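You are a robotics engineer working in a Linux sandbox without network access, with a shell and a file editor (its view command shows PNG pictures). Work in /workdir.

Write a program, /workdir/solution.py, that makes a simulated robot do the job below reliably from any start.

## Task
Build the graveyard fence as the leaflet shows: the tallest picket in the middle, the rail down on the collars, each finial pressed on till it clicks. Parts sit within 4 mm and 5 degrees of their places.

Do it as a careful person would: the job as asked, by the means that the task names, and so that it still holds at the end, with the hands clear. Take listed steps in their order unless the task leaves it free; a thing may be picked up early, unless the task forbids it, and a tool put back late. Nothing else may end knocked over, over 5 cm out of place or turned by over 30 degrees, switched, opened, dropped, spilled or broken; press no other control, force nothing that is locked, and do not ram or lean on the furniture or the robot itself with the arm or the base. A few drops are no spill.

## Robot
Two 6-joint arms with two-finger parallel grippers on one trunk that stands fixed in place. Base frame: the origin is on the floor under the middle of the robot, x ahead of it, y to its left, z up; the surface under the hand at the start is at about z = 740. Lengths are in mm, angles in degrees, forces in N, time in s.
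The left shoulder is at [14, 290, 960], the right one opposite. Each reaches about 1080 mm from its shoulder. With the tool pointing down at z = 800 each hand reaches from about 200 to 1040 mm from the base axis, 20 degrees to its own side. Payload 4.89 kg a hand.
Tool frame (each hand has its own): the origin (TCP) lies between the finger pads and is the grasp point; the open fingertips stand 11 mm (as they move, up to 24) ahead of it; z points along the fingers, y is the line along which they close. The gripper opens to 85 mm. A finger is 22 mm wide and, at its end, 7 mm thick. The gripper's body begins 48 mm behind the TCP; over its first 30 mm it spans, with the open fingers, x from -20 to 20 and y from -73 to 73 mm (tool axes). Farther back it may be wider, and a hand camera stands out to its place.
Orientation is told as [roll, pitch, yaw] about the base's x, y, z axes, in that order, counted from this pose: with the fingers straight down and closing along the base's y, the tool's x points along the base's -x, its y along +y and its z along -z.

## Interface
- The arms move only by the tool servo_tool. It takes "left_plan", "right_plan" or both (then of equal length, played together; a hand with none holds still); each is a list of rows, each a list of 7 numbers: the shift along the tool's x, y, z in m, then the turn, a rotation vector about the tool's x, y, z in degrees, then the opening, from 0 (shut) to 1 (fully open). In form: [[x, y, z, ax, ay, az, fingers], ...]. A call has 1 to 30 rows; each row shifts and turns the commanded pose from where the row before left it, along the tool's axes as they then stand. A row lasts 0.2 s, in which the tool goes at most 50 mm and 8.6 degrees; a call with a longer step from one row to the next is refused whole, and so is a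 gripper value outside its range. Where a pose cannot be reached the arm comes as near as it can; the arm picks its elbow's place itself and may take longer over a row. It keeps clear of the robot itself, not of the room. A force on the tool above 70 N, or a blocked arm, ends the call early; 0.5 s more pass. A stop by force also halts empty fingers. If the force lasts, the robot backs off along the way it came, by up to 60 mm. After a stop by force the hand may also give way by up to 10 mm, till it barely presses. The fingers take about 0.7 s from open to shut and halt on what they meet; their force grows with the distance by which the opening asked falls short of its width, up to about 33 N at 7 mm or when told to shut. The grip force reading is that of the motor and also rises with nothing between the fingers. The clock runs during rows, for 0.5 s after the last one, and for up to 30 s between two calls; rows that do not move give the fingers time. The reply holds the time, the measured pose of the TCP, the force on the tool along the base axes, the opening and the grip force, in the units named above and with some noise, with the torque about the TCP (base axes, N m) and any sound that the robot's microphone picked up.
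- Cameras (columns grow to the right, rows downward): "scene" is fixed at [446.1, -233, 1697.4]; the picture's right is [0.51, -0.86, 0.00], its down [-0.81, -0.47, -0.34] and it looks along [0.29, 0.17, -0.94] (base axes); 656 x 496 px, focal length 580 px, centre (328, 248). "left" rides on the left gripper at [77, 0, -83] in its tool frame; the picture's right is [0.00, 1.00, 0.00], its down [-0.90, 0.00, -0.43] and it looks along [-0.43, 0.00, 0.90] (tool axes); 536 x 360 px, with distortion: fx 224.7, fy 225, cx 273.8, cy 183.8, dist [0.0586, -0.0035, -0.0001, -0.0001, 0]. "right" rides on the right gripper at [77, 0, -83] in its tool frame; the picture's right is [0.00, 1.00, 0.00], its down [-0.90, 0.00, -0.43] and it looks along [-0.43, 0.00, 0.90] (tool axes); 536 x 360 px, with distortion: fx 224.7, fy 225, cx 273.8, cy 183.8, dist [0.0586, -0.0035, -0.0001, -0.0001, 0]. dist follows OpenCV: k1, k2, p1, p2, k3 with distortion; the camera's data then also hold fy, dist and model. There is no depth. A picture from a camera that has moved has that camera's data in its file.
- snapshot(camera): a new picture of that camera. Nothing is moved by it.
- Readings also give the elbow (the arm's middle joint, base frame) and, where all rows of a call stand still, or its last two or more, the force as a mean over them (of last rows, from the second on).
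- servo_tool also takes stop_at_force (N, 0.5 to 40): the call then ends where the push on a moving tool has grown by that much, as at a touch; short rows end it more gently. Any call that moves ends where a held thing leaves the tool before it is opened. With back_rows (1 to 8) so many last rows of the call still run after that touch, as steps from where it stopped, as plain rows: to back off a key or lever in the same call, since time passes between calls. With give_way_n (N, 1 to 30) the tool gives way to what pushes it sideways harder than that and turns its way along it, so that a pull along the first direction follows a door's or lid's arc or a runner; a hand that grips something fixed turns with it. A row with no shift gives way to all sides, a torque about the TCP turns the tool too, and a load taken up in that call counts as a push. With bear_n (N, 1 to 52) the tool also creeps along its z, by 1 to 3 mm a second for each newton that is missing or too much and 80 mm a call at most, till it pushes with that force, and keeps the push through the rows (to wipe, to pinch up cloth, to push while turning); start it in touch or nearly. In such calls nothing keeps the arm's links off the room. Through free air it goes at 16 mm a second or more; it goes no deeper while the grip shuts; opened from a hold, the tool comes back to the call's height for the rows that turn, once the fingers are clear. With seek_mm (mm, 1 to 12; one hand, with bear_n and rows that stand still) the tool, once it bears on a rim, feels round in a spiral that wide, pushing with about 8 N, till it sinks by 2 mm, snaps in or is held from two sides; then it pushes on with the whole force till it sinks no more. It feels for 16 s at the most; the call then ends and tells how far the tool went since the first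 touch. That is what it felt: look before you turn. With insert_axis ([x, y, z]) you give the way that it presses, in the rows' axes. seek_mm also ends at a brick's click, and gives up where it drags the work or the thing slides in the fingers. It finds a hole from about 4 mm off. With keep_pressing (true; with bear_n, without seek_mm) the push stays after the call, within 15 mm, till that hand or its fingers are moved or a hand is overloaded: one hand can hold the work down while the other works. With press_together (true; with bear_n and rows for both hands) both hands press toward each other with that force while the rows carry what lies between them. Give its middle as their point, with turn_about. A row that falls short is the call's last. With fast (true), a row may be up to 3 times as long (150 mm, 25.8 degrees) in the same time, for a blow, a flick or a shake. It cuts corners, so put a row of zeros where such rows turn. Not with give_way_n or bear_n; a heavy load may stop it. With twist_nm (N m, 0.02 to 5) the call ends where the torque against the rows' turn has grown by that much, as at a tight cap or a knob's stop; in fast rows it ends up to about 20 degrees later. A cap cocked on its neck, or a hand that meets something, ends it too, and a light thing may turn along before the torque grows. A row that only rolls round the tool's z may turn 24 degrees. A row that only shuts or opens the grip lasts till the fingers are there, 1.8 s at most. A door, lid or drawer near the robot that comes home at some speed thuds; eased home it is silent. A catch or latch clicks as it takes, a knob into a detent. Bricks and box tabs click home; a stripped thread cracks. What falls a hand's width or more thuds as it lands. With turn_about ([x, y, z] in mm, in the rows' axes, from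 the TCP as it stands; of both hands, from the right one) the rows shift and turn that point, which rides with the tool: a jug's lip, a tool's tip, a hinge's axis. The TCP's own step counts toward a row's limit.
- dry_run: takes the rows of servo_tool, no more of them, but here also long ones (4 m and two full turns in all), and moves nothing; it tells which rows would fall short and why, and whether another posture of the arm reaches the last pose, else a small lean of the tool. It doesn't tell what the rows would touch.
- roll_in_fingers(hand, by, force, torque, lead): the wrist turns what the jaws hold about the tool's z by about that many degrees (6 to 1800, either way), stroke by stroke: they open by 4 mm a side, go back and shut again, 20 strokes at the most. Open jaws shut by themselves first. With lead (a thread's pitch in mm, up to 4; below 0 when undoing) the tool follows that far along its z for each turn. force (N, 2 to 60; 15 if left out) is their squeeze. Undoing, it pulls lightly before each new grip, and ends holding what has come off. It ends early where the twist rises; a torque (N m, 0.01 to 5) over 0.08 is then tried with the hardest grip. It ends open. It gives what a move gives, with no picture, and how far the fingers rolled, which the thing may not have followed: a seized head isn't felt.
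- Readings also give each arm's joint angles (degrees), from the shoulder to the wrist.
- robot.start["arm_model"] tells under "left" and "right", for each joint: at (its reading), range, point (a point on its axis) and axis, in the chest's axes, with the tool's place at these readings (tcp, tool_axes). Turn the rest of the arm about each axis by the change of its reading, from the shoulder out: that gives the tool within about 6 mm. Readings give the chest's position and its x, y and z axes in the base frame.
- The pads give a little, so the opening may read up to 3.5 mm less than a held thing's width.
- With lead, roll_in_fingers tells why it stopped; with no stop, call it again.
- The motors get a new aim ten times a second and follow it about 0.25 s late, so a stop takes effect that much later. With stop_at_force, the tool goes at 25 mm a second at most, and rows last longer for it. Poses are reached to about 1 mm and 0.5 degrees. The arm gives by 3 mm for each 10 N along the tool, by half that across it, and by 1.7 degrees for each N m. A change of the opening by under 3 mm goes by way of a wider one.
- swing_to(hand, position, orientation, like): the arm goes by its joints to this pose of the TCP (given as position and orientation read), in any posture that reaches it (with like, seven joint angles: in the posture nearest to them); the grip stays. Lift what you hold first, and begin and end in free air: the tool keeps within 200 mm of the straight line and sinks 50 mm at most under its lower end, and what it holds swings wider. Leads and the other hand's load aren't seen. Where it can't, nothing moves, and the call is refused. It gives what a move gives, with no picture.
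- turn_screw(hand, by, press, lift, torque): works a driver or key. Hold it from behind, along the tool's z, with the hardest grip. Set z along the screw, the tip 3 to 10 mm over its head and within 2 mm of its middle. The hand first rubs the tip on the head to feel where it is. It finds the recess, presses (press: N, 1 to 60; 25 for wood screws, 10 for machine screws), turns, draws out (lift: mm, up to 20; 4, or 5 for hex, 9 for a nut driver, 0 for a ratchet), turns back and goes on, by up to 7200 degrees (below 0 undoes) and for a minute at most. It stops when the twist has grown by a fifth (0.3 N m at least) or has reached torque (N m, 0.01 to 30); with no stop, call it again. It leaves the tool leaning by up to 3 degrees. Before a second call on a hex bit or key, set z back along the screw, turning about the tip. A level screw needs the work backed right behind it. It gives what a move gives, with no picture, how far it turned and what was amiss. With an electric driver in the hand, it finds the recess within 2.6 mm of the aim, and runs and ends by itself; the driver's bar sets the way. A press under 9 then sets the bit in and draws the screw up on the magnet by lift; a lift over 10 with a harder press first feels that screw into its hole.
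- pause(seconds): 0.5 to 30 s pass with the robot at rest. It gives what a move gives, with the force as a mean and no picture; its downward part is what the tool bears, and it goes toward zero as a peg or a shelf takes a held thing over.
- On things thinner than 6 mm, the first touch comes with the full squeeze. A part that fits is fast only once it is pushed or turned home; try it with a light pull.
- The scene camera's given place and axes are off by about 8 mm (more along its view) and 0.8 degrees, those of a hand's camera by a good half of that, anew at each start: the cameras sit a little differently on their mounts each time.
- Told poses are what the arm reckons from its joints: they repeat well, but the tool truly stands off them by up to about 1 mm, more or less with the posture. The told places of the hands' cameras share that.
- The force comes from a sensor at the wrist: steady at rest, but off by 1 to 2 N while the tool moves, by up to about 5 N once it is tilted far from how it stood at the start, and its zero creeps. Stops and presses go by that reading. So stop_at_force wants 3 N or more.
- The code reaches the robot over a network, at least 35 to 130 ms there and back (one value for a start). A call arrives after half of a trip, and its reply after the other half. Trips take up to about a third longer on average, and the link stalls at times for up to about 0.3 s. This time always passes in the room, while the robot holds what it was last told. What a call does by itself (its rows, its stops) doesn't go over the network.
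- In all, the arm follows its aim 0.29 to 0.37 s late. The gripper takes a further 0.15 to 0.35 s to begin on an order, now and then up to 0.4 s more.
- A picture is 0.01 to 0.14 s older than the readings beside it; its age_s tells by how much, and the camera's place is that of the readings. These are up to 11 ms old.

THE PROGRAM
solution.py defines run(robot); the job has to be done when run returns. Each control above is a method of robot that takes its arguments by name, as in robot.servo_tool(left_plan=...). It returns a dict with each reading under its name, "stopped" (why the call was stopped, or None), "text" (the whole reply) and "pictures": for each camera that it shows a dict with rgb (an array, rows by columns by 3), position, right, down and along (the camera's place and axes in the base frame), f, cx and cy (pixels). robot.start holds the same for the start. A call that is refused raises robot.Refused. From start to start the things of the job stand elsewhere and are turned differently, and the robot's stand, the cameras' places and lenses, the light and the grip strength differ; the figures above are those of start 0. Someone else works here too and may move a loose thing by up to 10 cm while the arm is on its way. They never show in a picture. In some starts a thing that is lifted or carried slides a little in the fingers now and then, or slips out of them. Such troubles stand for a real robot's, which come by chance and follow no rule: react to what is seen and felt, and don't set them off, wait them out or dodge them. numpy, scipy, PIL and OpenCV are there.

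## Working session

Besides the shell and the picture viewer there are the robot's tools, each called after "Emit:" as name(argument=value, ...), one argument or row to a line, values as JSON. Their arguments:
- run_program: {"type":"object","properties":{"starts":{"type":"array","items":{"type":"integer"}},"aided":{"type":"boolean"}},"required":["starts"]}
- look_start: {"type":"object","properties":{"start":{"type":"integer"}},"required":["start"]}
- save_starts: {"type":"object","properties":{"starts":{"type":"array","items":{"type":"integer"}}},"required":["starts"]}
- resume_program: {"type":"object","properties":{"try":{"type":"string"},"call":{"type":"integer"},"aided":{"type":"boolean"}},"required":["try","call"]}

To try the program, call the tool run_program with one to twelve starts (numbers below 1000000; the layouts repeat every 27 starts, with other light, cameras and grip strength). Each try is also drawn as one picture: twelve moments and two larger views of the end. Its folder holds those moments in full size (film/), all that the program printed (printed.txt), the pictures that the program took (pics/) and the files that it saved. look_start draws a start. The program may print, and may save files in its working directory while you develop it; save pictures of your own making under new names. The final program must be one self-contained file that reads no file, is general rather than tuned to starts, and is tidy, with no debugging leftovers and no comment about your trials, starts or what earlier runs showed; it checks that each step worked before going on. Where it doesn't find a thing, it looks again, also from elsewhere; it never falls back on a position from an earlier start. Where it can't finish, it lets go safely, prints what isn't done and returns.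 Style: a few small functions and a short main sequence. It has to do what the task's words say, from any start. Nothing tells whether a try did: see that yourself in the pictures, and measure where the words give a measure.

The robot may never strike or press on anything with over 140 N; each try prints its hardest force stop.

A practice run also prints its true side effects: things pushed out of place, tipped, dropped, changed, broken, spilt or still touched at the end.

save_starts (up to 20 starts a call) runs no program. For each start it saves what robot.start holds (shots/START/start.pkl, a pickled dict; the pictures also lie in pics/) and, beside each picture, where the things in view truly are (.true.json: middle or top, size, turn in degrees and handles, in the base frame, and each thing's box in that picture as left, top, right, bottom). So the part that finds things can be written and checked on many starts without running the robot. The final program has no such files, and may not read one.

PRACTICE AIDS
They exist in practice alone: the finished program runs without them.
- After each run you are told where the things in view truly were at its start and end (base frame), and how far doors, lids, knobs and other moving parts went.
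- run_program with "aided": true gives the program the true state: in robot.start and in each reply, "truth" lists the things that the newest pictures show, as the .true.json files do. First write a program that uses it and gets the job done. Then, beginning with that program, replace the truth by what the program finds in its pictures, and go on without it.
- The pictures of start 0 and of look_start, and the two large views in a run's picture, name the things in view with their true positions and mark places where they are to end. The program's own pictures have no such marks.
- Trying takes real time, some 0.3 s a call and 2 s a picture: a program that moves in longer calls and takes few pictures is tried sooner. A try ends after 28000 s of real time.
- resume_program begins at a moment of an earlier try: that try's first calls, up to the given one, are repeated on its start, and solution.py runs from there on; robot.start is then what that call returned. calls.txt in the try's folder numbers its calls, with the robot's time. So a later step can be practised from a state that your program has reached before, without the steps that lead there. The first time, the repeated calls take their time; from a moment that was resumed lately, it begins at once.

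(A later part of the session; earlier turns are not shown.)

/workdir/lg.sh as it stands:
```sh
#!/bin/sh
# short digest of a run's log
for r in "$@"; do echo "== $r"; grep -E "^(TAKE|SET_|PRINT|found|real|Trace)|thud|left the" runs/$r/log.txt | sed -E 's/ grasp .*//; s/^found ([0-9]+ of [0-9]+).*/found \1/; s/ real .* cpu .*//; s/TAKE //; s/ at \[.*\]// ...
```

```bash
cd /workdir; for s in 56 57 58 60 61 62 64 65 66 68 70 71; do echo -n "$s: "; ./lg.sh 011_start$s | tail -1 | tr '\n' ' '; grep -E "fit (.* picket|finial|rail) \[[0-9]+\] " runs/011_start$s/log.txt | awk '{s=$0; sub(/.*moved \[/,"",s); split(s,a," "); if (a[1]^2+a[3]^2>9 || a[5]^2>6) printf "%s(%s %s %s) ", $2,a[1],a[3],a[5]}'; echo; done; tail -22 runs/011_start66/log.txt | grep -v miss | cut -c1-150; grep -B8 -A3 "left the tool" runs/011_start65/log.txt | head -14 | cut -c1-170;  grep -B4 "PRINT Setback" runs/011_start58/log.txt | cut -c1-170
```

```text
56: descents 12 installs 11 finial(2.1 0.3 -3.8) 
57: descents 11 installs 11 
58: descents 11 installs 12 medium(-1.2 -3.8 1.8) rail(0.4 -5.8 2.8) 
60: descents 11 installs 11 
61: descents 11 installs 11 
62: descents 12 installs 11 
64: descents 11 installs 11 tall(-3.2 -0.1 2.6) 
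65: descents 5 installs 6 
66: descents 12 installs 11 
68: descents 11 installs 11 
70: descents 11 installs 11 
71: descents 11 installs 11 
   send 228 r 6 {'stop_at_force': 12} t453 [ 780.4 -237.3  998.1] F [ 0.5 -2.9  1.6] w 25.5  TOUCH
   send 229 r 3  t454 [ 778.4 -236.6 1008.5] F [-0.7 -3.   1.4] w 25.5  
  look 69 call 230
  fit finial [69] 54 8 moved [ 0.7 -0.  -0.  -0.2 -1.4 -0. ] err [ 0.4  0.1 -0.2] tilt 0.7/1
  fit sill [67, 68, 69] 437 37 moved [-0.  -0.1 -0.2  0.   0.  -0. ] err [ 1.2  0.4 -1.2] tilt 0.0/0
  fit tall picket [68, 69] 270 52 moved [-0.   0.4 -0.1 -1.1 -0.1  0. ] err [-1.1  0.1 -2.3] tilt 1.1/1
   send 231 r 2  t456 [ 778.6 -236.9 1001.6] F [ 0.  -2.2  1.7] w 25.5  
   send 232 r 6 {'stop_at_force': 12} t458 [ 779.1 -236.6  983.6] F [ 0.  -2.  10.5] w 25.5 snap 
   send 234 r 6  t462 [ 749.9 -241.2 1053. ] F [ 0.5 -2.3  0.7] w 36.0  
  look 70 call 235
  fit finial [70] 104 10 moved [-0.1  0.4 -2.4 -0.2 -0.  -0. ] err [ 3.9  0.3 -3.7] tilt 0.1/1
   send 236 r 18  t466 [ 420.8 -539.6 1101.3] F [-0.3 -0.3  0.1] w 36.0  
PRINT The fence is built.
mount [-2.   0.5 -5.5 -0.6 -0.1 -0.1]
mount [ 4.9  1.4 -4.9 -0.1 -0.1  0.2]
real 664.7322235107422 cpu 43.108027078
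      miss -0.38 -0.55 -0.79 -0.25 -0.03 -0.12
   send 133 r 2  t275 [ 729.3 -265.6  781.7] F [-0.3  0.3 -0.4] w 45.3  
      miss -0.27 -0.46 -0.69 -0.25 -0.03 -0.12
   send 134 r 2  t276 [ 729.2 -265.4  780.4] F [-0.4  0.4 -0.4] w 45.3  
      miss -0.36 -0.36 0.62 0.18 0.27 0.28
   send 136 r 6  t280 [ 728.9 -265.5  829.9] F [ 0.3 -0.1 -1.5] w 32.0  
      miss 0.16 0.39 0.49 0.00 0.10 0.00
INSTALL ('rail', 0) real 419 cpu 33
   send 137 r 12  t282 [ 836.  -206.8 1004.1] F [ 0.1  0.6 -0.3] w 0.0  stopped in row 12 (right hand): the held thing left the tool; the commanded pose is now th
PRINT Setback: stopped in row 12 (right hand): the held thing left the tool; the commanded pose is now the measured one
   send 139 r 6  t286 [ 835.7 -212.2 1083.5] F [-0.1  0.  -0.6] w 45.3  
      miss -0.12 0.33 0.52 -0.00 0.00 -0.00
   send 140 r 20  t291 [ 419.9 -539.9 1100.6] F [0.3 0.1 0.3] w 45.3  
   send 231 r 22  t450 [ 702.4  -84.6 1013.6] F [-1.  -0.5 -0.7] w 25.3  
      miss -0.07 0.32 0.28 -0.01 -0.13 0.26
  look 67 call 232
  fit finial [67] 38 21 moved [-0.2 -0.5  2.2  1.1  0.  -0. ] err [ 1.8 -0.2 -1.4] tilt 0.9/4
PRINT Setback: the finial does not sit in the fingers as it should
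```

View /workdir/runs/011_start65/film.png

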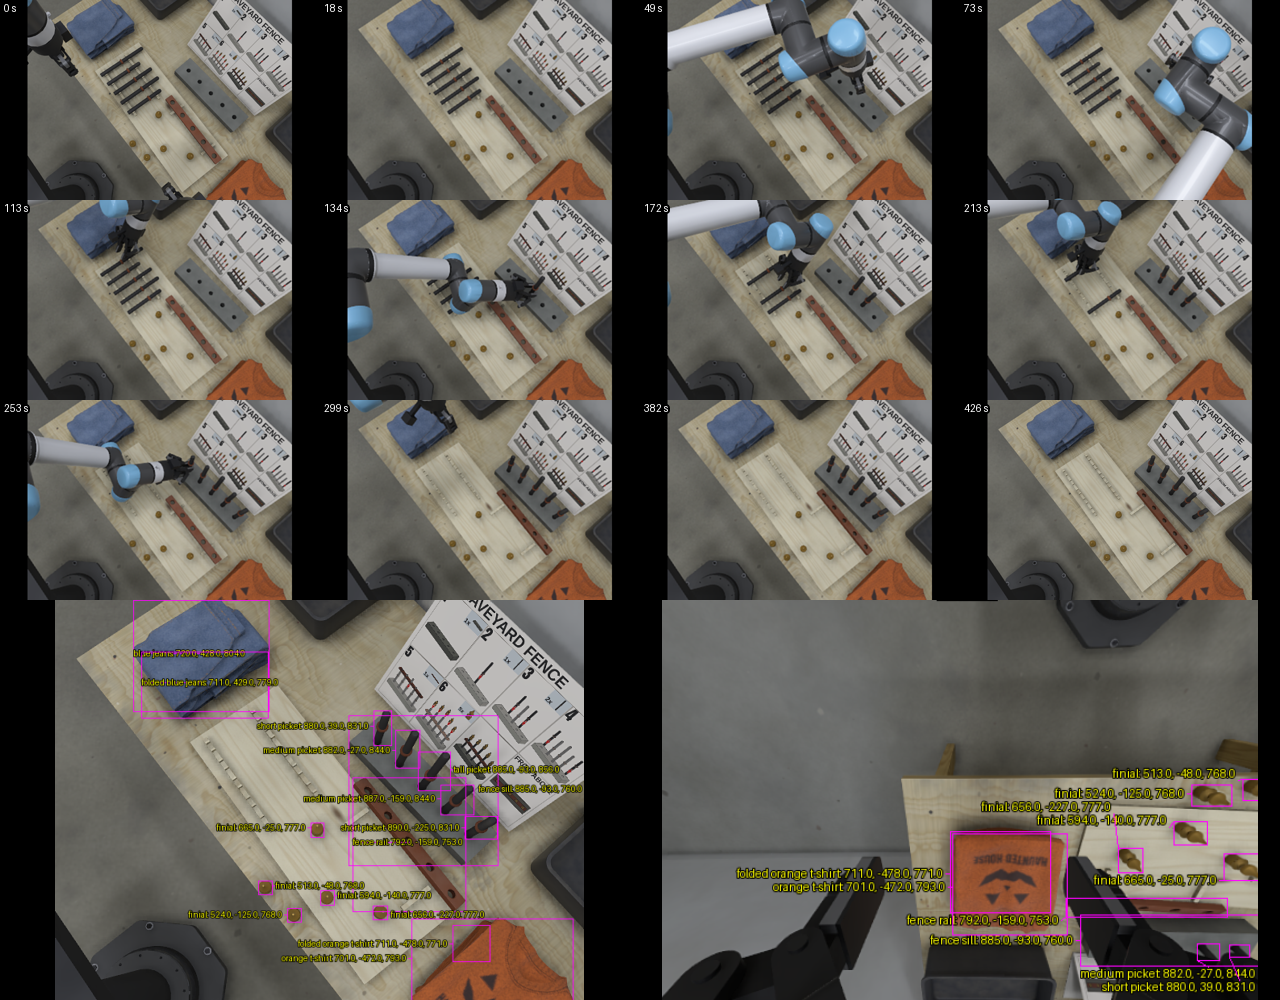

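```bash
cd /workdir && wc -l src/*.py && cat src/a_head.py src/b_arm.py src/c_parts.py
```

```text
   99 src/a_head.py
  143 src/b_arm.py
   89 src/c_parts.py
  170 src/d_see.py
  103 src/e_find.py
  124 src/f_plan.py
  140 src/g_bench.py
  198 src/h_act.py
 1066 total
"""Builds the graveyard fence: pickets into the sill, the rail over them, the finials on top.

Lengths are in mm and angles in degrees. Poses are 4 x 4 matrices in the base frame. The hand
cameras are calibrated on the sill; every part is then located by fitting its outline to the
pictures, on the table and again in the fingers.
"""
from dataclasses import dataclass
from functools import cached_property, lru_cache
from itertools import product

import cv2
import numpy as np
from scipy.ndimage import maximum_filter
from scipy.spatial import ConvexHull, KDTree
from scipy.spatial.transform import Rotation

TABLE_Z = 740.0
BOARD_Z = 749.0
SILL = (340.0, 89.0, 40.0)
RAIL = (320.0, 32.0, 14.0)
PITCH = 66.0
HOLE_DEPTH = 31.5
PICKET_LENGTH = {"tall picket": 215.0, "medium picket": 190.0, "short picket": 165.0}
PICKET_FOR_HOLE = {0: "tall picket", -1: "medium picket", 1: "medium picket",
                   -2: "short picket", 2: "short picket"}
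STEPS = [*((name, hole) for hole, name in PICKET_FOR_HOLE.items()), ("rail", 0),
         *(("finial", hole) for hole in reversed(PICKET_FOR_HOLE))]
COLLAR_TOP = 108.5
SOCKET_DEPTH = 15.5
FULL_OPENING = 85.0
ATTEMPTS = 15
UP = np.array([0.0, 0.0, 1.0])
POINT_DOWN = np.diag([-1.0, 1.0, -1.0, 1.0])


class Setback(Exception):
    """A step did not work out; it may be tried again after a new look."""


# ---------------------------------------------------------------- geometry

def shift(x=0.0, y=0.0, z=0.0):
    pose = np.eye(4)
    pose[:3, 3] = x, y, z
    return pose


def turn(axes, *degrees):
    pose = np.eye(4)
    pose[:3, :3] = Rotation.from_euler(axes, np.squeeze(degrees), degrees=True).as_matrix()
    return pose


def nudge(step):
    """The pose for a shift and a rotation vector, given as six numbers."""
    pose = shift(*step[:3])
    pose[:3, :3] = Rotation.from_rotvec(step[3:], degrees=True).as_matrix()
    return pose


def gap(start, end):
    """The six numbers that nudge one pose into another, along the first one's axes."""
    between = inverse(start) @ end
    return np.r_[between[:3, 3], Rotation.from_matrix(between[:3, :3]).as_rotvec(degrees=True)]


def apart(start, end):
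    """Distance and angle between two poses."""
    step = gap(start, end)
    return np.linalg.norm(step[:3]), np.linalg.norm(step[3:])


def inverse(pose):
    return np.linalg.inv(pose)


def carry(pose, points):
    return np.asarray(points, float) @ pose[:3, :3].T + pose[:3, 3]


def raised(pose, height):
    return shift(z=height) @ pose


def heading(vector):
    return np.degrees(np.arctan2(vector[1], vector[0]))


def box(x, y, z):
    return np.array(list(product(x, y, z)), float)


def lathe(*profile, sides=32):
    """Corners of a round body about the z axis, from (height, radius) pairs."""
    angle = np.linspace(0, 2 * np.pi, sides, endpoint=False)
    return np.vstack([np.c_[r * np.cos(angle), r * np.sin(angle), np.full(sides, h)]
                      for h, r in profile])


# ---------------------------------------------------------------- arms

def hand_boxes(width):
    """Convex blocks that enclose the fingers and the palm at an opening, in the tool frame."""
    half = width / 2
    tip = np.sqrt(57.0 ** 2 - (half - 5) ** 2) - 32.5
    finger = [box((-11, 11), (half, half + 7), (tip - 7, tip)),
              box((-11, 11), (half, half + 14), (tip - 42, tip - 7)),
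              np.vstack([box((-14, 14), (half + 1, half + 27), (tip - 46,)),
                         box((-14, 14), (half + 1, half + 14), (tip - 40,)),
                         box((-20, 20), (8, 68), (-78, -62))])]
    return finger + [block * (1, -1, 1) for block in finger] + [box((-20, 20), (-30, 30), (-78, -48))]


@lru_cache
def hand_blocks(width):
    """The whole hand, with its camera and the last wrist link."""
    rest = [box((61, 96), (-14, 14), (-113, -78)), box((38, 61), (-6, 6), (-122, -98)),
            box((-56, -32), (-16, 16), (-120, -78)), lathe((-290, 42), (-78, 42), sides=12)]
    return [Block(None, corners) for corners in hand_boxes(width) + rest]


class Arm:
    """One arm with its gripper and hand camera.

    A posture is (swing of the arm's plane, the wrist's distance and height in that plane,
    the three wrist angles)."""

    def __init__(self, robot, side):
        self.robot, self.side, self.reply = robot, side, robot.start
        model = robot.start["arm_model"][side]
        point, axis, tcp = (np.array(model[key]) for key in ("point", "axis", "tcp"))
        self.base = point[0] + robot.start["chest position"]
        self.span = sum(np.linalg.norm(np.cross(point[j] - point[i], axis[1]))
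                        for i, j in ((1, 3), (3, 4)))
        self.offset = (tcp - point[0]) @ axis[1]
        self.wrist_link = abs((point[6] - point[5]) @ axis[5])
        self.hand_length = (tcp - point[5]) @ model["tool_axes"][2]
        picture = robot.start["pictures"][side]
        camera = shift(*picture["position"])
        camera[:3, :3] = np.transpose([picture["right"], picture["down"], picture["along"]])
        self.mount = self.told_mount = inverse(self.pose) @ camera
        self.wood = wood_tone(picture["rgb"])
        self.aim, self.opening = self.pose, FULL_OPENING
        self.calibrated = False
        self.load = self.hold = None
        self.heard = ""

    def reading(self, name):
        return self.reply[f"{self.side}_{name}"]

    @property
    def pose(self):
        return shift(*self.reading("position")) @ turn("xyz", *self.reading("orientation")) @ POINT_DOWN

    @property
    def holding(self):
        return self.load is not None and abs(self.reading("grip_width") - HELD_WIDTH[self.load.kind]) < 3.5

    def posture(self, pose):
        wrist = pose[:3, 3] - self.hand_length * pose[:3, 2] - self.base
        out = np.sqrt(max(wrist[0] ** 2 + wrist[1] ** 2 - self.offset ** 2, 1.0))
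        swing = heading(wrist) - np.degrees(np.arctan2(self.offset, out))
        rest = (turn("z", -swing) @ pose @ POINT_DOWN)[:3, :3]
        pitch = np.arctan2(rest[0, 2], rest[2, 2])
        angles = np.degrees([pitch, -np.arcsin(np.clip(rest[1, 2], -1, 1)), np.arctan2(rest[1, 0], rest[1, 1])])
        return np.r_[swing, out - self.wrist_link * np.cos(pitch), wrist[2] + self.wrist_link * np.sin(pitch), angles]

    def joints(self, posture):
        """Frames of the wrist's first joint, of the wrist's middle and of the tool."""
        swing, out, height, pitch, roll, spin = posture
        first = shift(*self.base) @ turn("z", swing) @ shift(out, self.offset, height) @ turn("y", pitch)
        middle = first @ shift(x=self.wrist_link) @ turn("XZ", roll, spin)
        return first, middle, middle @ shift(z=-self.hand_length) @ POINT_DOWN

    def strain(self, *poses):
        """How awkward the worst of these poses is: 0 if easy, infinite if out of reach."""
        worst = 0.0
        for pose in poses:
            _, out, height, pitch, roll, spin = self.posture(pose)
            slack = self.span - np.hypot(out, height)
            if not 3 < slack < 560 or out < 80 or not -100 < pitch < 65 or abs(roll) > 60 or abs(spin) > 165:
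                return np.inf
            across = pose[1, 3] - self.base[1]
            worst = max(worst, 2 * np.exp(-slack / 12) + (roll / 60) ** 2 + (spin / 150) ** 2 + (across / 1200) ** 2)
        return worst

    def sweep(self, start, end):
        """Poses along a straight line, with the wrist's joints turning evenly on the way."""
        first, last = self.posture(start), self.posture(end)
        count = int(max(apart(start, end)[0] / 39, np.abs(last - first)[3:].max() / 6)) + 2
        poses = [self.joints(posture)[2] for posture in np.linspace(first, last, count)]
        for pose, place in zip(poses, np.linspace(start[:3, 3], end[:3, 3], count)):
            pose[:3, 3] = place
        return poses

    def send(self, rows, **options):
        rows = [[*map(float, row), self.opening / FULL_OPENING] for row in rows]
        try:
            self.reply = self.robot.servo_tool(**{self.side + "_plan": rows}, **options)
        except self.robot.Refused as refusal:
            raise Setback(str(refusal)) from refusal
        self.heard += self.reply.get("heard") or ""
        return self.reply["stopped"]

    def follow(self, *poses, step=40.0, **options):
        """Moves along straight lines through the poses; tells whether a touch ended the move.

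        Rows count from the arm's aim, which the measured pose only scatters around."""
        rows, stopped = [], None
        for start, end in zip((self.aim, *poses), poses):
            whole = gap(start, end)
            count = int(max(np.linalg.norm(whole[:3]) / step, np.linalg.norm(whole[3:]) / 8)) + 1
            for done in range(count):
                along = nudge(whole * done / count)[:3, :3].T @ whole[:3]
                rows.append(np.r_[along / 1000, whole[3:]] / count)
        rows.append(np.zeros(6))
        while rows and not stopped:
            stopped, rows = self.send(rows[:30], **options), rows[30:]
        miss = max(apart(poses[-1], self.pose))
        self.aim = self.pose if stopped or miss > 2 else poses[-1] @ nudge(0.4 * gap(poses[-1], self.pose))
        if stopped and "as was asked" not in stopped:
            raise Setback(stopped)
        return bool(stopped)

    def settle(self, pose):
        """Goes to a pose nearby and makes sure of having reached it."""
        for _ in range(3):
            if max(apart(self.pose, pose)) < 0.8:
                return
            self.follow(pose, step=15)
        if max(apart(self.pose, pose)) > 3:
            raise Setback(f"the {self.side} arm falls short")

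    def look(self):
        return View(self, self.robot.snapshot(camera=self.side)["pictures"][self.side])

    def grip(self, width):
        if width != self.opening:
            self.opening = width
            self.send([np.zeros(6)])


# ---------------------------------------------------------------- parts

class Block:
    """A convex piece of a body. Only those with a colour are looked for in pictures."""

    def __init__(self, colour, corners):
        self.colour, self.corners, self.solid = colour, corners, np.ptp(corners, axis=0).min() > 1
        self.planes = np.unique(ConvexHull(corners).equations.round(4), axis=0)

    def distance(self, points):
        """At least how far each point is from the block; negative inside it."""
        return (points @ self.planes[:, :3].T + self.planes[:, 3]).max(axis=1)

    @cached_property
    def skin(self):
        """Points all over the surface, about 5 mm apart."""
        spans = zip(self.corners.min(axis=0), self.corners.max(axis=0))
        grid = box(*(np.linspace(low, high, int((high - low) / 5) + 2) for low, high in spans))
        nearest = self.planes[(grid @ self.planes[:, :3].T + self.planes[:, 3]).argmax(axis=1), :3]
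        distance = self.distance(grid)
        return (grid - nearest * distance[:, None])[abs(distance) < 3]

    def entry(self, eye, rays):
        """At which multiple of its length each ray enters the block; infinite if it misses."""
        slope = rays @ self.planes[:, :3].T + 1e-12
        reach = -(self.planes @ np.r_[eye, 1]) / slope
        enter, leave = np.where(slope < 0, reach, 0).max(1), np.where(slope > 0, reach, np.inf).min(1)
        return np.where(enter < leave, enter, np.inf)


def bar(colour, size, bottom=0.0):
    length, width, height = size
    return Block(colour, box((-length / 2, length / 2), (-width / 2, width / 2), (bottom, height)))


def picket(length):
    return [Block("dark", lathe((-0.2, 6.7), (1.3, 7.9), (length - 4, 7.9), (length, 5.4))),
            Block("red", lathe((100.4, 8), (104.7, 11.6), (COLLAR_TOP, 11.6)))]


SHAPES = {
    "sill": [bar(None, (*SILL[:2], SILL[2] - 1.8)), bar("grey", SILL, bottom=SILL[2] - 0.1),
             *(Block("dark", lathe((38.4, 8), (38.5, 8)) + (hole * PITCH, 0, 0)) for hole in PICKET_FOR_HOLE)],
    "rail": [bar("red", RAIL)],
    "finial": [Block("brass", lathe((0, 11.75), (20, 11.75))),
               Block("brass", lathe((16, 11.75), (17.5, 13.1), (19.5, 13.1), (22.5, 10.2), (24, 6))),
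               Block("brass", lathe((27, 5.5), (31.5, 10.5), (35, 11.5), (39, 9.5), (44, 5.4))),
               Block("brass", lathe((44, 5.4), (56, 1.4)))],
    **{name: picket(length) for name, length in PICKET_LENGTH.items()}}


RESTS = {"sill": [shift(z=TABLE_Z)],
         "rail": [shift(z=BOARD_Z + 3)],
         "finial": [shift(z=BOARD_Z - 4), shift(z=BOARD_Z + 8) @ turn("y", 96)],
         **{name: [shift(z=BOARD_Z + 11) @ turn("y", 90)] for name in PICKET_LENGTH}}
RACK_BARS = np.vstack([Block(None, box((-3, 8), (-25, 25), (start, start + 10))).skin for start in (16, 128)])


@dataclass(eq=False)
class Part:
    """A part of the kit. Its origin is the middle of its foot, and z runs up from there."""
    name: str
    pose: np.ndarray

    @property
    def kind(self):
        return self.name.split()[-1]

    @property
    def upright(self):
        return self.kind == "finial" and self.pose[2, 2] > 0.95

    @property
    def blocks(self):
        return SHAPES[self.name]

    @property
    def skin(self):
        return carry(self.pose, np.vstack([block.skin for block in self.blocks]))

    @property
    def middle(self):
        return self.skin.mean(axis=0)

    def distance(self, points):
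        local = carry(inverse(self.pose), np.atleast_2d(points))
        return np.min([block.distance(local) for block in self.blocks], axis=0)
```

```bash
cd /workdir && cat src/f_plan.py src/g_bench.py
```

```text
# ---------------------------------------------------------------- planning

OPENING = {"picket": 29.0, "rail": 45.0, "finial": 36.0}
HELD_WIDTH = {"picket": 15.5, "rail": 32.0, "finial": 25.0}
ENTRY = {"picket": HOLE_DEPTH, "rail": PICKET_LENGTH["tall picket"] - COLLAR_TOP, "finial": SOCKET_DEPTH}
STANDOFF = 80.0


def clearance(arm, tool, width, obstacles, floor, load=()):
    """The least gap, up to 30 mm, between the hand, wrist or load at a pose and all else."""
    blocks = [*hand_blocks(round(width)), *load]
    corners = np.vstack([block.corners for block in blocks])
    placed = carry(tool, corners)
    near = obstacles.query_ball_point(carry(tool, (0, 0, -70)), 330 if load else 230)
    near = carry(inverse(tool), obstacles.data[near])
    near = near[((near > corners.min(axis=0) - 30) & (near < corners.max(axis=0) + 30)).all(axis=1)]
    first, middle, _ = arm.joints(arm.posture(tool))
    wrist = np.vstack([carry(first, [(0, -arm.offset * share, 0) for share in (0, 0.5, 1)]), middle[:3, 3]])
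    return min(30, placed[:, 2].min() - floor, obstacles.query(wrist, distance_upper_bound=95)[0].min() - 60,
               *(block.distance(near).min(initial=30) for block in blocks))


def route(arm, goal, obstacles):
    """Poses that take the hand and its load to a goal, around everything that is known."""
    load = [Block(None, carry(arm.hold, block.corners)) for block in arm.load.blocks] if arm.load else ()
    width, start = arm.reading("grip_width"), arm.pose

    def room(tool):
        return -1 if arm.strain(tool) == np.inf else clearance(arm, tool, width, obstacles, BOARD_Z + 10, load)

    ends = [(tool[:3, 3], room(tool) - 2) for tool in (start, goal)]
    detours = [(0, 0, 0), (0, 0, 60), (-80, 0, 10), (0, 0, 130), (-100, 0, 110), (0, 0, 220), (-150, 0, 210)]
    for wanted in (22, 8):
        @lru_cache
        def leg(first, first_detour, second, second_detour):
            poses = arm.sweep(*(shift(*detour) @ (start, goal)[end]
                                for end, detour in ((first, first_detour), (second, second_detour))))
            fine = all(room(tool) >= min(wanted, *(gap + 0.15 * np.linalg.norm(tool[:3, 3] - place) for place, gap in ends))
                       for tool in poses)
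            return poses if fine else None

        for out, back in sorted(product(detours, detours), key=lambda pair: np.abs(pair).sum()):
            legs = (0, detours[0], 0, out), (1, back, 1, detours[0]), (0, out, 1, back)
            if all(leg(*part) for part in legs):
                return leg(*legs[0]) + leg(*legs[2]) + leg(*legs[1])
    raise Setback(f"no free way for the {arm.side} hand")


def grasps(part):
    """Tool poses in a part's frame, each with a cost for how little it is liked."""
    if part.kind == "rail":
        for out, ahead in product((112, 128, 145), (18, 21)):
            yield (out - 112) / 12 + (ahead - 18) / 2, shift(-out, 0, RAIL[2] / 2) @ turn("y", -4) @ POINT_DOWN @ shift(z=-ahead)
        return
    if part.kind == "picket":
        choices, liked = product((72, 82), (50, 43, 58, 66, 74), (15, 18, 20.5)), (72, 50, 15)
    else:
        choices, liked = product((19,), (25, 12, 38, 0, 50, 62, 75), (18, 20.5)), (19, 25, 18)
    for height, lean, ahead in choices:
        cost = np.abs(np.subtract((height, lean, ahead), liked)) @ (0.06, 0.025, 0.25)
        yield cost, shift(z=height) @ turn("y", -lean) @ POINT_DOWN @ shift(z=-ahead)


def likenesses(part, pose, rolls=(0,)):
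    """Poses in which a part looks the same as in a given one, each with a cost."""
    if part.kind == "rail":
        return [(abs(roll) / 5, pose @ turn("zx", flip, roll)) for flip, roll in product((0, 180), rolls)]
    if abs(pose[2, 2]) > 0.7:
        return [(0, pose @ turn("z", spin)) for spin in range(0, 360, 12)]
    flat = pose @ turn("z", heading(-pose[2, :3]))
    return [(abs(spin) / 15, flat @ turn("z", spin)) for spin in (0, -12, 12)]


def easiest(arm, part, poses, grasp, obstacles, floor, rise):
    """Of these poses of a part, the one at which the hand takes or leaves it with most ease."""
    def tools(pose):
        return [pose @ grasp @ shift(z=-back) for back in (0, 35, STANDOFF)] + [raised(pose @ grasp, rise)]

    rated = [(cost + arm.strain(*tools(pose)), pose) for cost, pose in poses if (pose @ grasp)[2, 2] < -0.2]
    shut = np.vstack(hand_boxes(HELD_WIDTH[part.kind]))
    best = np.inf, None
    for cost, pose in sorted(rated, key=lambda entry: entry[0]):
        if cost >= best[0]:
            break
        least = 30 if carry(pose @ grasp, shut)[:, 2].min() > floor + 1 else 0
        for tool in tools(pose):
            if least > 1.5:
                least = min(least, clearance(arm, tool, OPENING[part.kind], obstacles, floor - 12))
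        cost += (max(14 - least, 0) / 5) ** 2 if least > 1.5 else np.inf
        best = min(best, (cost, pose), key=lambda entry: entry[0])
    return best


@dataclass
class Plan:
    """How one arm takes a part from a pose and leaves it in another."""
    cost: float
    arm: Arm = None
    part: Part = None
    grasp: np.ndarray = None
    start: np.ndarray = None
    goal: np.ndarray = None

    def room(self, other):
        """The least gap between the hand and another part, at either end of the move."""
        tools = [pose @ self.grasp @ shift(z=-back) for pose in (self.start, self.goal) for back in (0, 35, STANDOFF)]
        return min(clearance(self.arm, tool, OPENING[self.part.kind], KDTree(other.skin), 0) for tool in tools)


def plan_move(bench, parts, goal, entry, ignoring=()):
    """The easiest way to bring one of these parts to a goal, which it enters from above."""
    best = Plan(np.inf)
    for part in parts:
        obstacles = bench.obstacles(part, *ignoring)
        floor = TABLE_Z if part.skin[:, 2].min() < (TABLE_Z + BOARD_Z) / 2 else BOARD_Z
        for (cost, grasp), arm in product(sorted(grasps(part), key=lambda entry: entry[0]), bench.arms):
            if cost < best.cost:
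                taking, start = easiest(arm, part, likenesses(part, part.pose), grasp, obstacles, floor, 50)
            if cost < best.cost and cost + taking < best.cost:
                leaving, end = easiest(arm, part, likenesses(part, goal, (0, -3, 3, -6, 6)), grasp, obstacles, TABLE_Z, entry + 10)
                best = min(best, Plan(cost + taking + leaving, arm, part, grasp, start, end), key=lambda plan: plan.cost)
    return best


# ---------------------------------------------------------------- the bench

SURVEY_SPOTS = {"left": [(520, 230), (760, 200), (540, 0)], "right": [(760, -60), (760, -350), (520, -420), (500, -130)]}
SURVEY_HEIGHT = 1070.0


def seat(name, hole):
    """Where a part belongs, in the sill's frame."""
    height = {"rail": COLLAR_TOP, "finial": PICKET_LENGTH[PICKET_FOR_HOLE[hole]] - SOCKET_DEPTH}.get(name, 0)
    return shift(hole * PITCH, 0, SILL[2] - HOLE_DEPTH + height)


class Bench:
    """The arms, and all that is known about the table."""

    def __init__(self, robot):
        self.arms = [Arm(robot, side) for side in ("left", "right")]
        self.sill, self.loose, self.built = None, [], {}
        self.clutter = self.rack = self.free_spots = np.zeros((1, 3))
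        self.surveys = 0

    @property
    def fence(self):
        return [self.sill, *self.built.values()] if self.sill else []

    def others(self, *parts):
        return [part for part in self.fence + self.loose if part not in parts]

    def obstacles(self, *but):
        return KDTree(np.vstack([self.clutter, self.rack, *(part.skin for part in self.others(*but))]))

    def park(self, arm):
        spot = shift(420, np.sign(arm.base[1]) * 540, 1100) @ POINT_DOWN
        if apart(arm.pose, spot)[0] > 20:
            arm.follow(*route(arm, spot, self.obstacles()))

    def travel(self, arm, goal):
        for other in self.arms:
            if other is not arm:
                self.park(other)
        arm.follow(*route(arm, goal, self.obstacles()))

    def photograph(self):
        """Pictures of the whole table, from somewhat different places each time."""
        offset = turn("z", 140 * self.surveys)[:2, 0] * 45 * (self.surveys > 0)
        self.surveys += 1
        views = []
        for arm in self.arms:
            for spot in SURVEY_SPOTS[arm.side]:
                self.travel(arm, shift(*(spot + offset), SURVEY_HEIGHT) @ turn("y", -5 * (spot[0] > 700)) @ POINT_DOWN)
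                arm.grip(FULL_OPENING)
                views.append(arm.look())
        return views

    def viewpoint(self, arm, target, distance, spin, slope):
        """A free pose, close to the one asked for, from which the hand camera sees a point."""
        aim, obstacles = shift(*target) @ turn("z", heading(target - arm.base) * 0.8), self.obstacles()
        for extra in range(16):
            tool = (aim @ turn("y", -min(slope + 4 * extra, 68)) @ POINT_DOWN @ turn("z", spin)
                    @ shift(-35, 0, -distance - 8 * extra))
            if arm.strain(tool) < 1.2 and clearance(arm, tool, FULL_OPENING, obstacles, BOARD_Z) > 25:
                return tool
        raise Setback(f"the {arm.side} hand cannot get a view")

    def calibrate(self, arm):
        """Finds where the camera really sits on the hand, from views of the sill all round."""
        views = []
        for setting in (210, 0, 5), (160, -60, 20), (130, 0, 45), (160, 60, 20):
            self.travel(arm, self.viewpoint(arm, self.sill.middle, *setting))
            views.append(arm.look())
        arm.mount = arm.told_mount
        hits, misses = fit(self.sill, views, (10, 10, 0.7, 0.1, 0.1, 3), mount_leeway=(5, 5, 8, 0.7, 0.7, 0.7),
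                           reaches=(24, 16, 10, 6, 3, 2, 2))
        if hits < 400 + 4 * misses:
            raise Setback(f"the {arm.side} camera's views of the sill disagree")
        arm.calibrated = True

    def move_fence(self, before):
        for part in self.built.values():
            part.pose = self.sill.pose @ inverse(before) @ part.pose

    def track_sill(self, views):
        """Brings the place of the sill, and of what is built on it, up to date."""
        before = self.sill.pose
        if not convincing(fit(self.sill, views, (2, 2, 0.7, 0.1, 0.1, 0.7), self.others(self.sill), reaches=(8, 4, 2, 2))):
            self.sill.pose = before
            return False
        self.move_fence(before)
        return True

    def find_sill(self, views):
        for arm in reversed(self.arms):
            for sill in find_parts(["sill"], [view for view in views if view.arm is arm], ()):
                before = self.sill.pose if self.sill else turn("z", 90)
                yaw = heading(sill.pose[:, 0] * np.sign(sill.pose[:, 0] @ before[:, 0]))
                self.sill = Part("sill", shift(*sill.pose[:2, 3], TABLE_Z) @ turn("z", yaw))
                return self.move_fence(before)
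        raise Setback("the sill is not in sight")

    def inspect(self, views, steps):
        """Notes which of these steps the views show as done. A part that sits too high counts as loose."""
        for step in steps:
            place = self.sill.pose @ seat(*step)
            part = Part(step[0], place)
            counts = fit(part, views, (1, 1, 4, 1, 1, 0.5), self.others(self.built.get(step)), place, reaches=(6, 3, 2))
            if sum(counts) < 40:
                continue
            was_built = self.built.pop(step, None)
            if convincing(counts) and (was_built or part.pose[2, 3] < place[2, 3] + 2.5):
                self.built[step] = Part(part.name, place)
            elif convincing(counts):
                self.loose.append(part)

    def lean(self, views, hole):
        """How far the top of a picket stands off its place, as it has some play in its hole."""
        name = PICKET_FOR_HOLE[hole]
        place, top = self.sill.pose @ seat(name, hole), PICKET_LENGTH[name] * UP
        post = Part(name, place)
        if not convincing(fit(post, views, (0.5, 0.5, 0.3, 0.8, 0.8, 0), self.others(self.built[name, hole]), place)):
            raise Setback(f"the {name} no longer stands where it did")
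        return carry(post.pose, top) - carry(place, top)

    def survey(self):
        """Looks for the sill, for every part and for whatever else is in the way."""
        views = self.photograph()
        self.loose = []
        if not (self.sill and self.track_sill(views)):
            self.find_sill(views)
        for arm in self.arms:
            if not arm.calibrated:
                self.clutter = find_clutter(views, self.fence)
                self.calibrate(arm)
        self.inspect(views, STEPS)
        self.loose += find_parts([step[0] for step in STEPS if step not in self.built], views, self.others())
        for part in self.loose:
            if part.kind == "picket" and BOARD_Z + 13.5 < part.middle[2] < BOARD_Z + 19:
                self.rack = np.vstack([self.rack, carry(likenesses(part, part.pose)[0][1], RACK_BARS)])
        self.clutter, self.free_spots = find_clutter(views, self.others()), find_free_spots(views)
```

```bash
cd /workdir && cat src/h_act.py; cat build.sh lg.sh
```

```text
# ---------------------------------------------------------------- handling

def confirm(bench, part, views):
    """Measures a loose part anew from close by."""
    before, tilt = part.middle, 0 if part.upright else 2
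    for chosen in views[-1:], views:
        counts = fit(part, chosen, (4, 4, 1, tilt, tilt, 3), bench.others(part))
        if not convincing(counts) or np.linalg.norm(part.middle - before) > 8:
            raise Setback(f"the {part.name} is no longer where it was")


def check_hold(bench, arm, view):
    """Measures how the load sits in the fingers now, since it may have slid."""
    load = view.load[0]
    counts = fit(load, [view], (2.5, 0.5, 2.5, 0.5, 2.5, 0.5), bench.others(), view.tool @ shift(z=15), reaches=(20, 12, 6, 3, 2, 2))
    if not convincing(counts):
        raise Setback(f"the {load.name} does not sit in the fingers as it should")
    arm.hold = inverse(view.tool) @ load.pose


def take(bench, plan):
    arm, part = plan.arm, plan.part
    part.pose = plan.start
    arm.grip(OPENING[part.kind])
    bench.travel(arm, part.pose @ plan.grasp @ shift(z=-STANDOFF))
    views = [arm.look()]
    confirm(bench, part, views)
    bench.loose.remove(part)
    arm.follow(part.pose @ plan.grasp @ shift(z=-35), step=20)
    try:
        if arm.follow(part.pose @ plan.grasp, step=5, stop_at_force=6):
            raise Setback(f"the fingers met something at the {part.name}")
        confirm(bench, part, views + [arm.look()])
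        arm.settle(part.pose @ plan.grasp)
        arm.load, arm.hold = part, inverse(plan.grasp)
        arm.grip(0)
        if not arm.holding:
            raise Setback(f"the fingers missed the {part.name}")
    except Setback:
        release(arm, part)
        raise
    arm.follow(raised(arm.pose, 50), step=12)


def release(arm, part):
    arm.load = None
    arm.grip(OPENING[part.kind])
    arm.follow(arm.pose @ shift(z=-STANDOFF), step=20)


def set_down(bench, arm, pose):
    part, tool = arm.load, pose @ inverse(arm.hold)
    bench.travel(arm, raised(tool, 25))
    if not arm.follow(raised(tool, -20), step=4, stop_at_force=4):
        raise Setback(f"nothing bears the {part.name} there")
    part.pose = arm.pose @ arm.hold
    release(arm, part)
    bench.loose.append(part)


def resting_places(bench, part, plans):
    """Poses in which a part could be left on the table, in easy reach and well clear of all else."""
    spots, obstacles = KDTree(bench.free_spots), bench.obstacles(part)
    for rest in RESTS[part.name]:
        centred, places = shift(*-Part(part.name, rest).middle[:2], 4) @ rest, []
        for spot in sorted(bench.free_spots, key=lambda spot: np.hypot(*(spot - (560, -80)))):
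            moved = Part(part.name, shift(*spot) @ centred)
            skin = moved.skin[::5]
            if (len(places) < 3 and all(np.hypot(*(spot - other)) > 60 for other in places)
                    and spots.query(skin[:, :2])[0].max() < 35 and obstacles.query(skin)[0].min() > 40
                    and bench.sill.distance(skin).min() > 110 and all(plan.room(moved) > 20 for plan in plans)):
                places.append(spot)
                yield moved.pose


def set_aside(bench, part, *plans):
    """Moves a part to a free spot, out of the way of these plans. Tells whether that could be done."""
    for goal in resting_places(bench, part, plans):
        plan = plan_move(bench, [part], goal, 15)
        if plan.arm:
            take(bench, plan)
            check_hold(bench, plan.arm, plan.arm.look())
            set_down(bench, plan.arm, plan.goal)
            return True
    return False


def choose_plan(bench, name, goal):
    """A plan to bring a part to its goal. What stands in the way is first set aside."""
    for moves_left in 3, 2, 1, 0:
        parts = [part for part in bench.loose if part.name == name]
        if not parts:
            raise Setback(f"no {name} is in sight")
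        entry, finials = ENTRY[parts[0].kind], [part for part in bench.loose if part.name == "finial"]
        plan = plan_move(bench, parts, goal, entry)
        free = plan_move(bench, parts, goal, entry, finials) if moves_left and plan.cost > 4 else plan
        if free.cost + 3.5 < plan.cost:
            if set_aside(bench, min((part for part in finials if part is not free.part), key=free.room), free):
                continue
        if plan.arm:
            return plan
        if not (moves_left and set_aside(bench, parts[0])):
            raise Setback(f"the {name} cannot be brought to its place")


def install(bench, step, arm, goal):
    """Lowers the load into its place; the goal is given in the sill's frame."""
    part, entry = arm.load, ENTRY[arm.load.kind]

    def tool(height):
        return shift(*lean[:2], height) @ bench.sill.pose @ goal @ inverse(arm.hold)

    def measure():
        views.append(arm.look())
        check_hold(bench, arm, views[-1])
        sill_seen = bench.track_sill(views)
        if part.kind == "finial":
            lean[:] = bench.lean(views[-2:], step[1])
        elif not sill_seen:
            raise Setback("the sill is no longer where it was")

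    views, lean = [], np.zeros(3)
    bench.travel(arm, shift(x=-50) @ tool(entry + 15))
    measure()
    arm.follow(tool(entry + 10), step=15)
    measure()
    arm.heard = ""
    for offset in (0, 0), (0, 0), (-2, 0), (2, 0), (0, -2), (0, 2):
        arm.settle(shift(*offset) @ tool(entry + 3))
        arm.follow(shift(*offset) @ tool(-4), step=5, stop_at_force=12)
        short = arm.pose[2, 3] - tool(0)[2, 3]
        if part.kind == "finial" and short < entry - 6 and "snap" not in arm.heard:
            arm.follow(raised(arm.pose, -short - 6), step=3, stop_at_force=25)
        if "snap" in arm.heard if part.kind == "finial" else short < 3:
            break
        arm.follow(shift(*offset) @ tool(entry + 10), step=10)
        measure()
    else:
        raise Setback(f"the {part.name} does not go home")
    release(arm, part)
    bench.inspect([arm.look()], [step])
    if step not in bench.built:
        raise Setback(f"the {part.name} does not sit right")


def build(bench, step):
    plan = choose_plan(bench, step[0], bench.sill.pose @ seat(*step))
    goal = inverse(bench.sill.pose) @ plan.goal
    take(bench, plan)
    install(bench, step, plan.arm, goal)


def clear_around_sill(bench):
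    """Fetches finials that the fence would put out of reach."""
    for part in [part for part in bench.loose if part.name == "finial" and part.middle[2] < TABLE_Z + 2 * SILL[2]]:
        along, across, _ = carry(inverse(bench.sill.pose), part.middle)
        if abs(along) < SILL[0] / 2 + 70 and across * bench.sill.pose[0, 1] > (-70 if part.upright else -110):
            set_aside(bench, part)


def empty_hands(bench):
    """Puts what a hand still holds back where it came from."""
    for arm in bench.arms:
        if arm.holding:
            set_down(bench, arm, arm.load.pose)
        elif arm.load:
            release(arm, arm.load)


def assemble(bench):
    empty_hands(bench)
    bench.survey()
    clear_around_sill(bench)
    for step in STEPS:
        if step not in bench.built:
            build(bench, step)


def withdraw(bench):
    empty_hands(bench)
    for arm in bench.arms:
        bench.park(arm)


def persist(job, bench, attempts):
    for _ in range(attempts):
        try:
            return job(bench)
        except Setback as setback:
            print("Setback:", setback)


def run(robot):
    bench = Bench(robot)
    persist(assemble, bench, ATTEMPTS)
    persist(withdraw, bench, 3)
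    missing = [f"{name} at hole {hole + 3}" for name, hole in STEPS if (name, hole) not in bench.built]
    print("Not done: " + ", ".join(missing) if missing else "The fence is built.")
#!/bin/sh
cd /workdir && cat src/*.py > sol.py && python3 -c "import sol" && if [ "$1" = final ]; then cp sol.py solution.py; else cat sol.py dev.py > solution.py; fi
#!/bin/sh
# short digest of a run's log
for r in "$@"; do echo "== $r"; grep -E "^(TAKE|SET_|PRINT|found|real|Trace)|thud|left the" runs/$r/log.txt | sed -E 's/ grasp .*//; s/^found ([0-9]+ of [0-9]+).*/found \1/; s/ real .* cpu .*//; s/TAKE //; s/ at \[.*\]//; s/ picket//' | cut -c1-140 | tr '\n' '|'; echo; echo "descents $(grep -c "force': 12" runs/$r/log.txt) installs $(grep -c ^INSTALL runs/$r/log.txt)"; done
```

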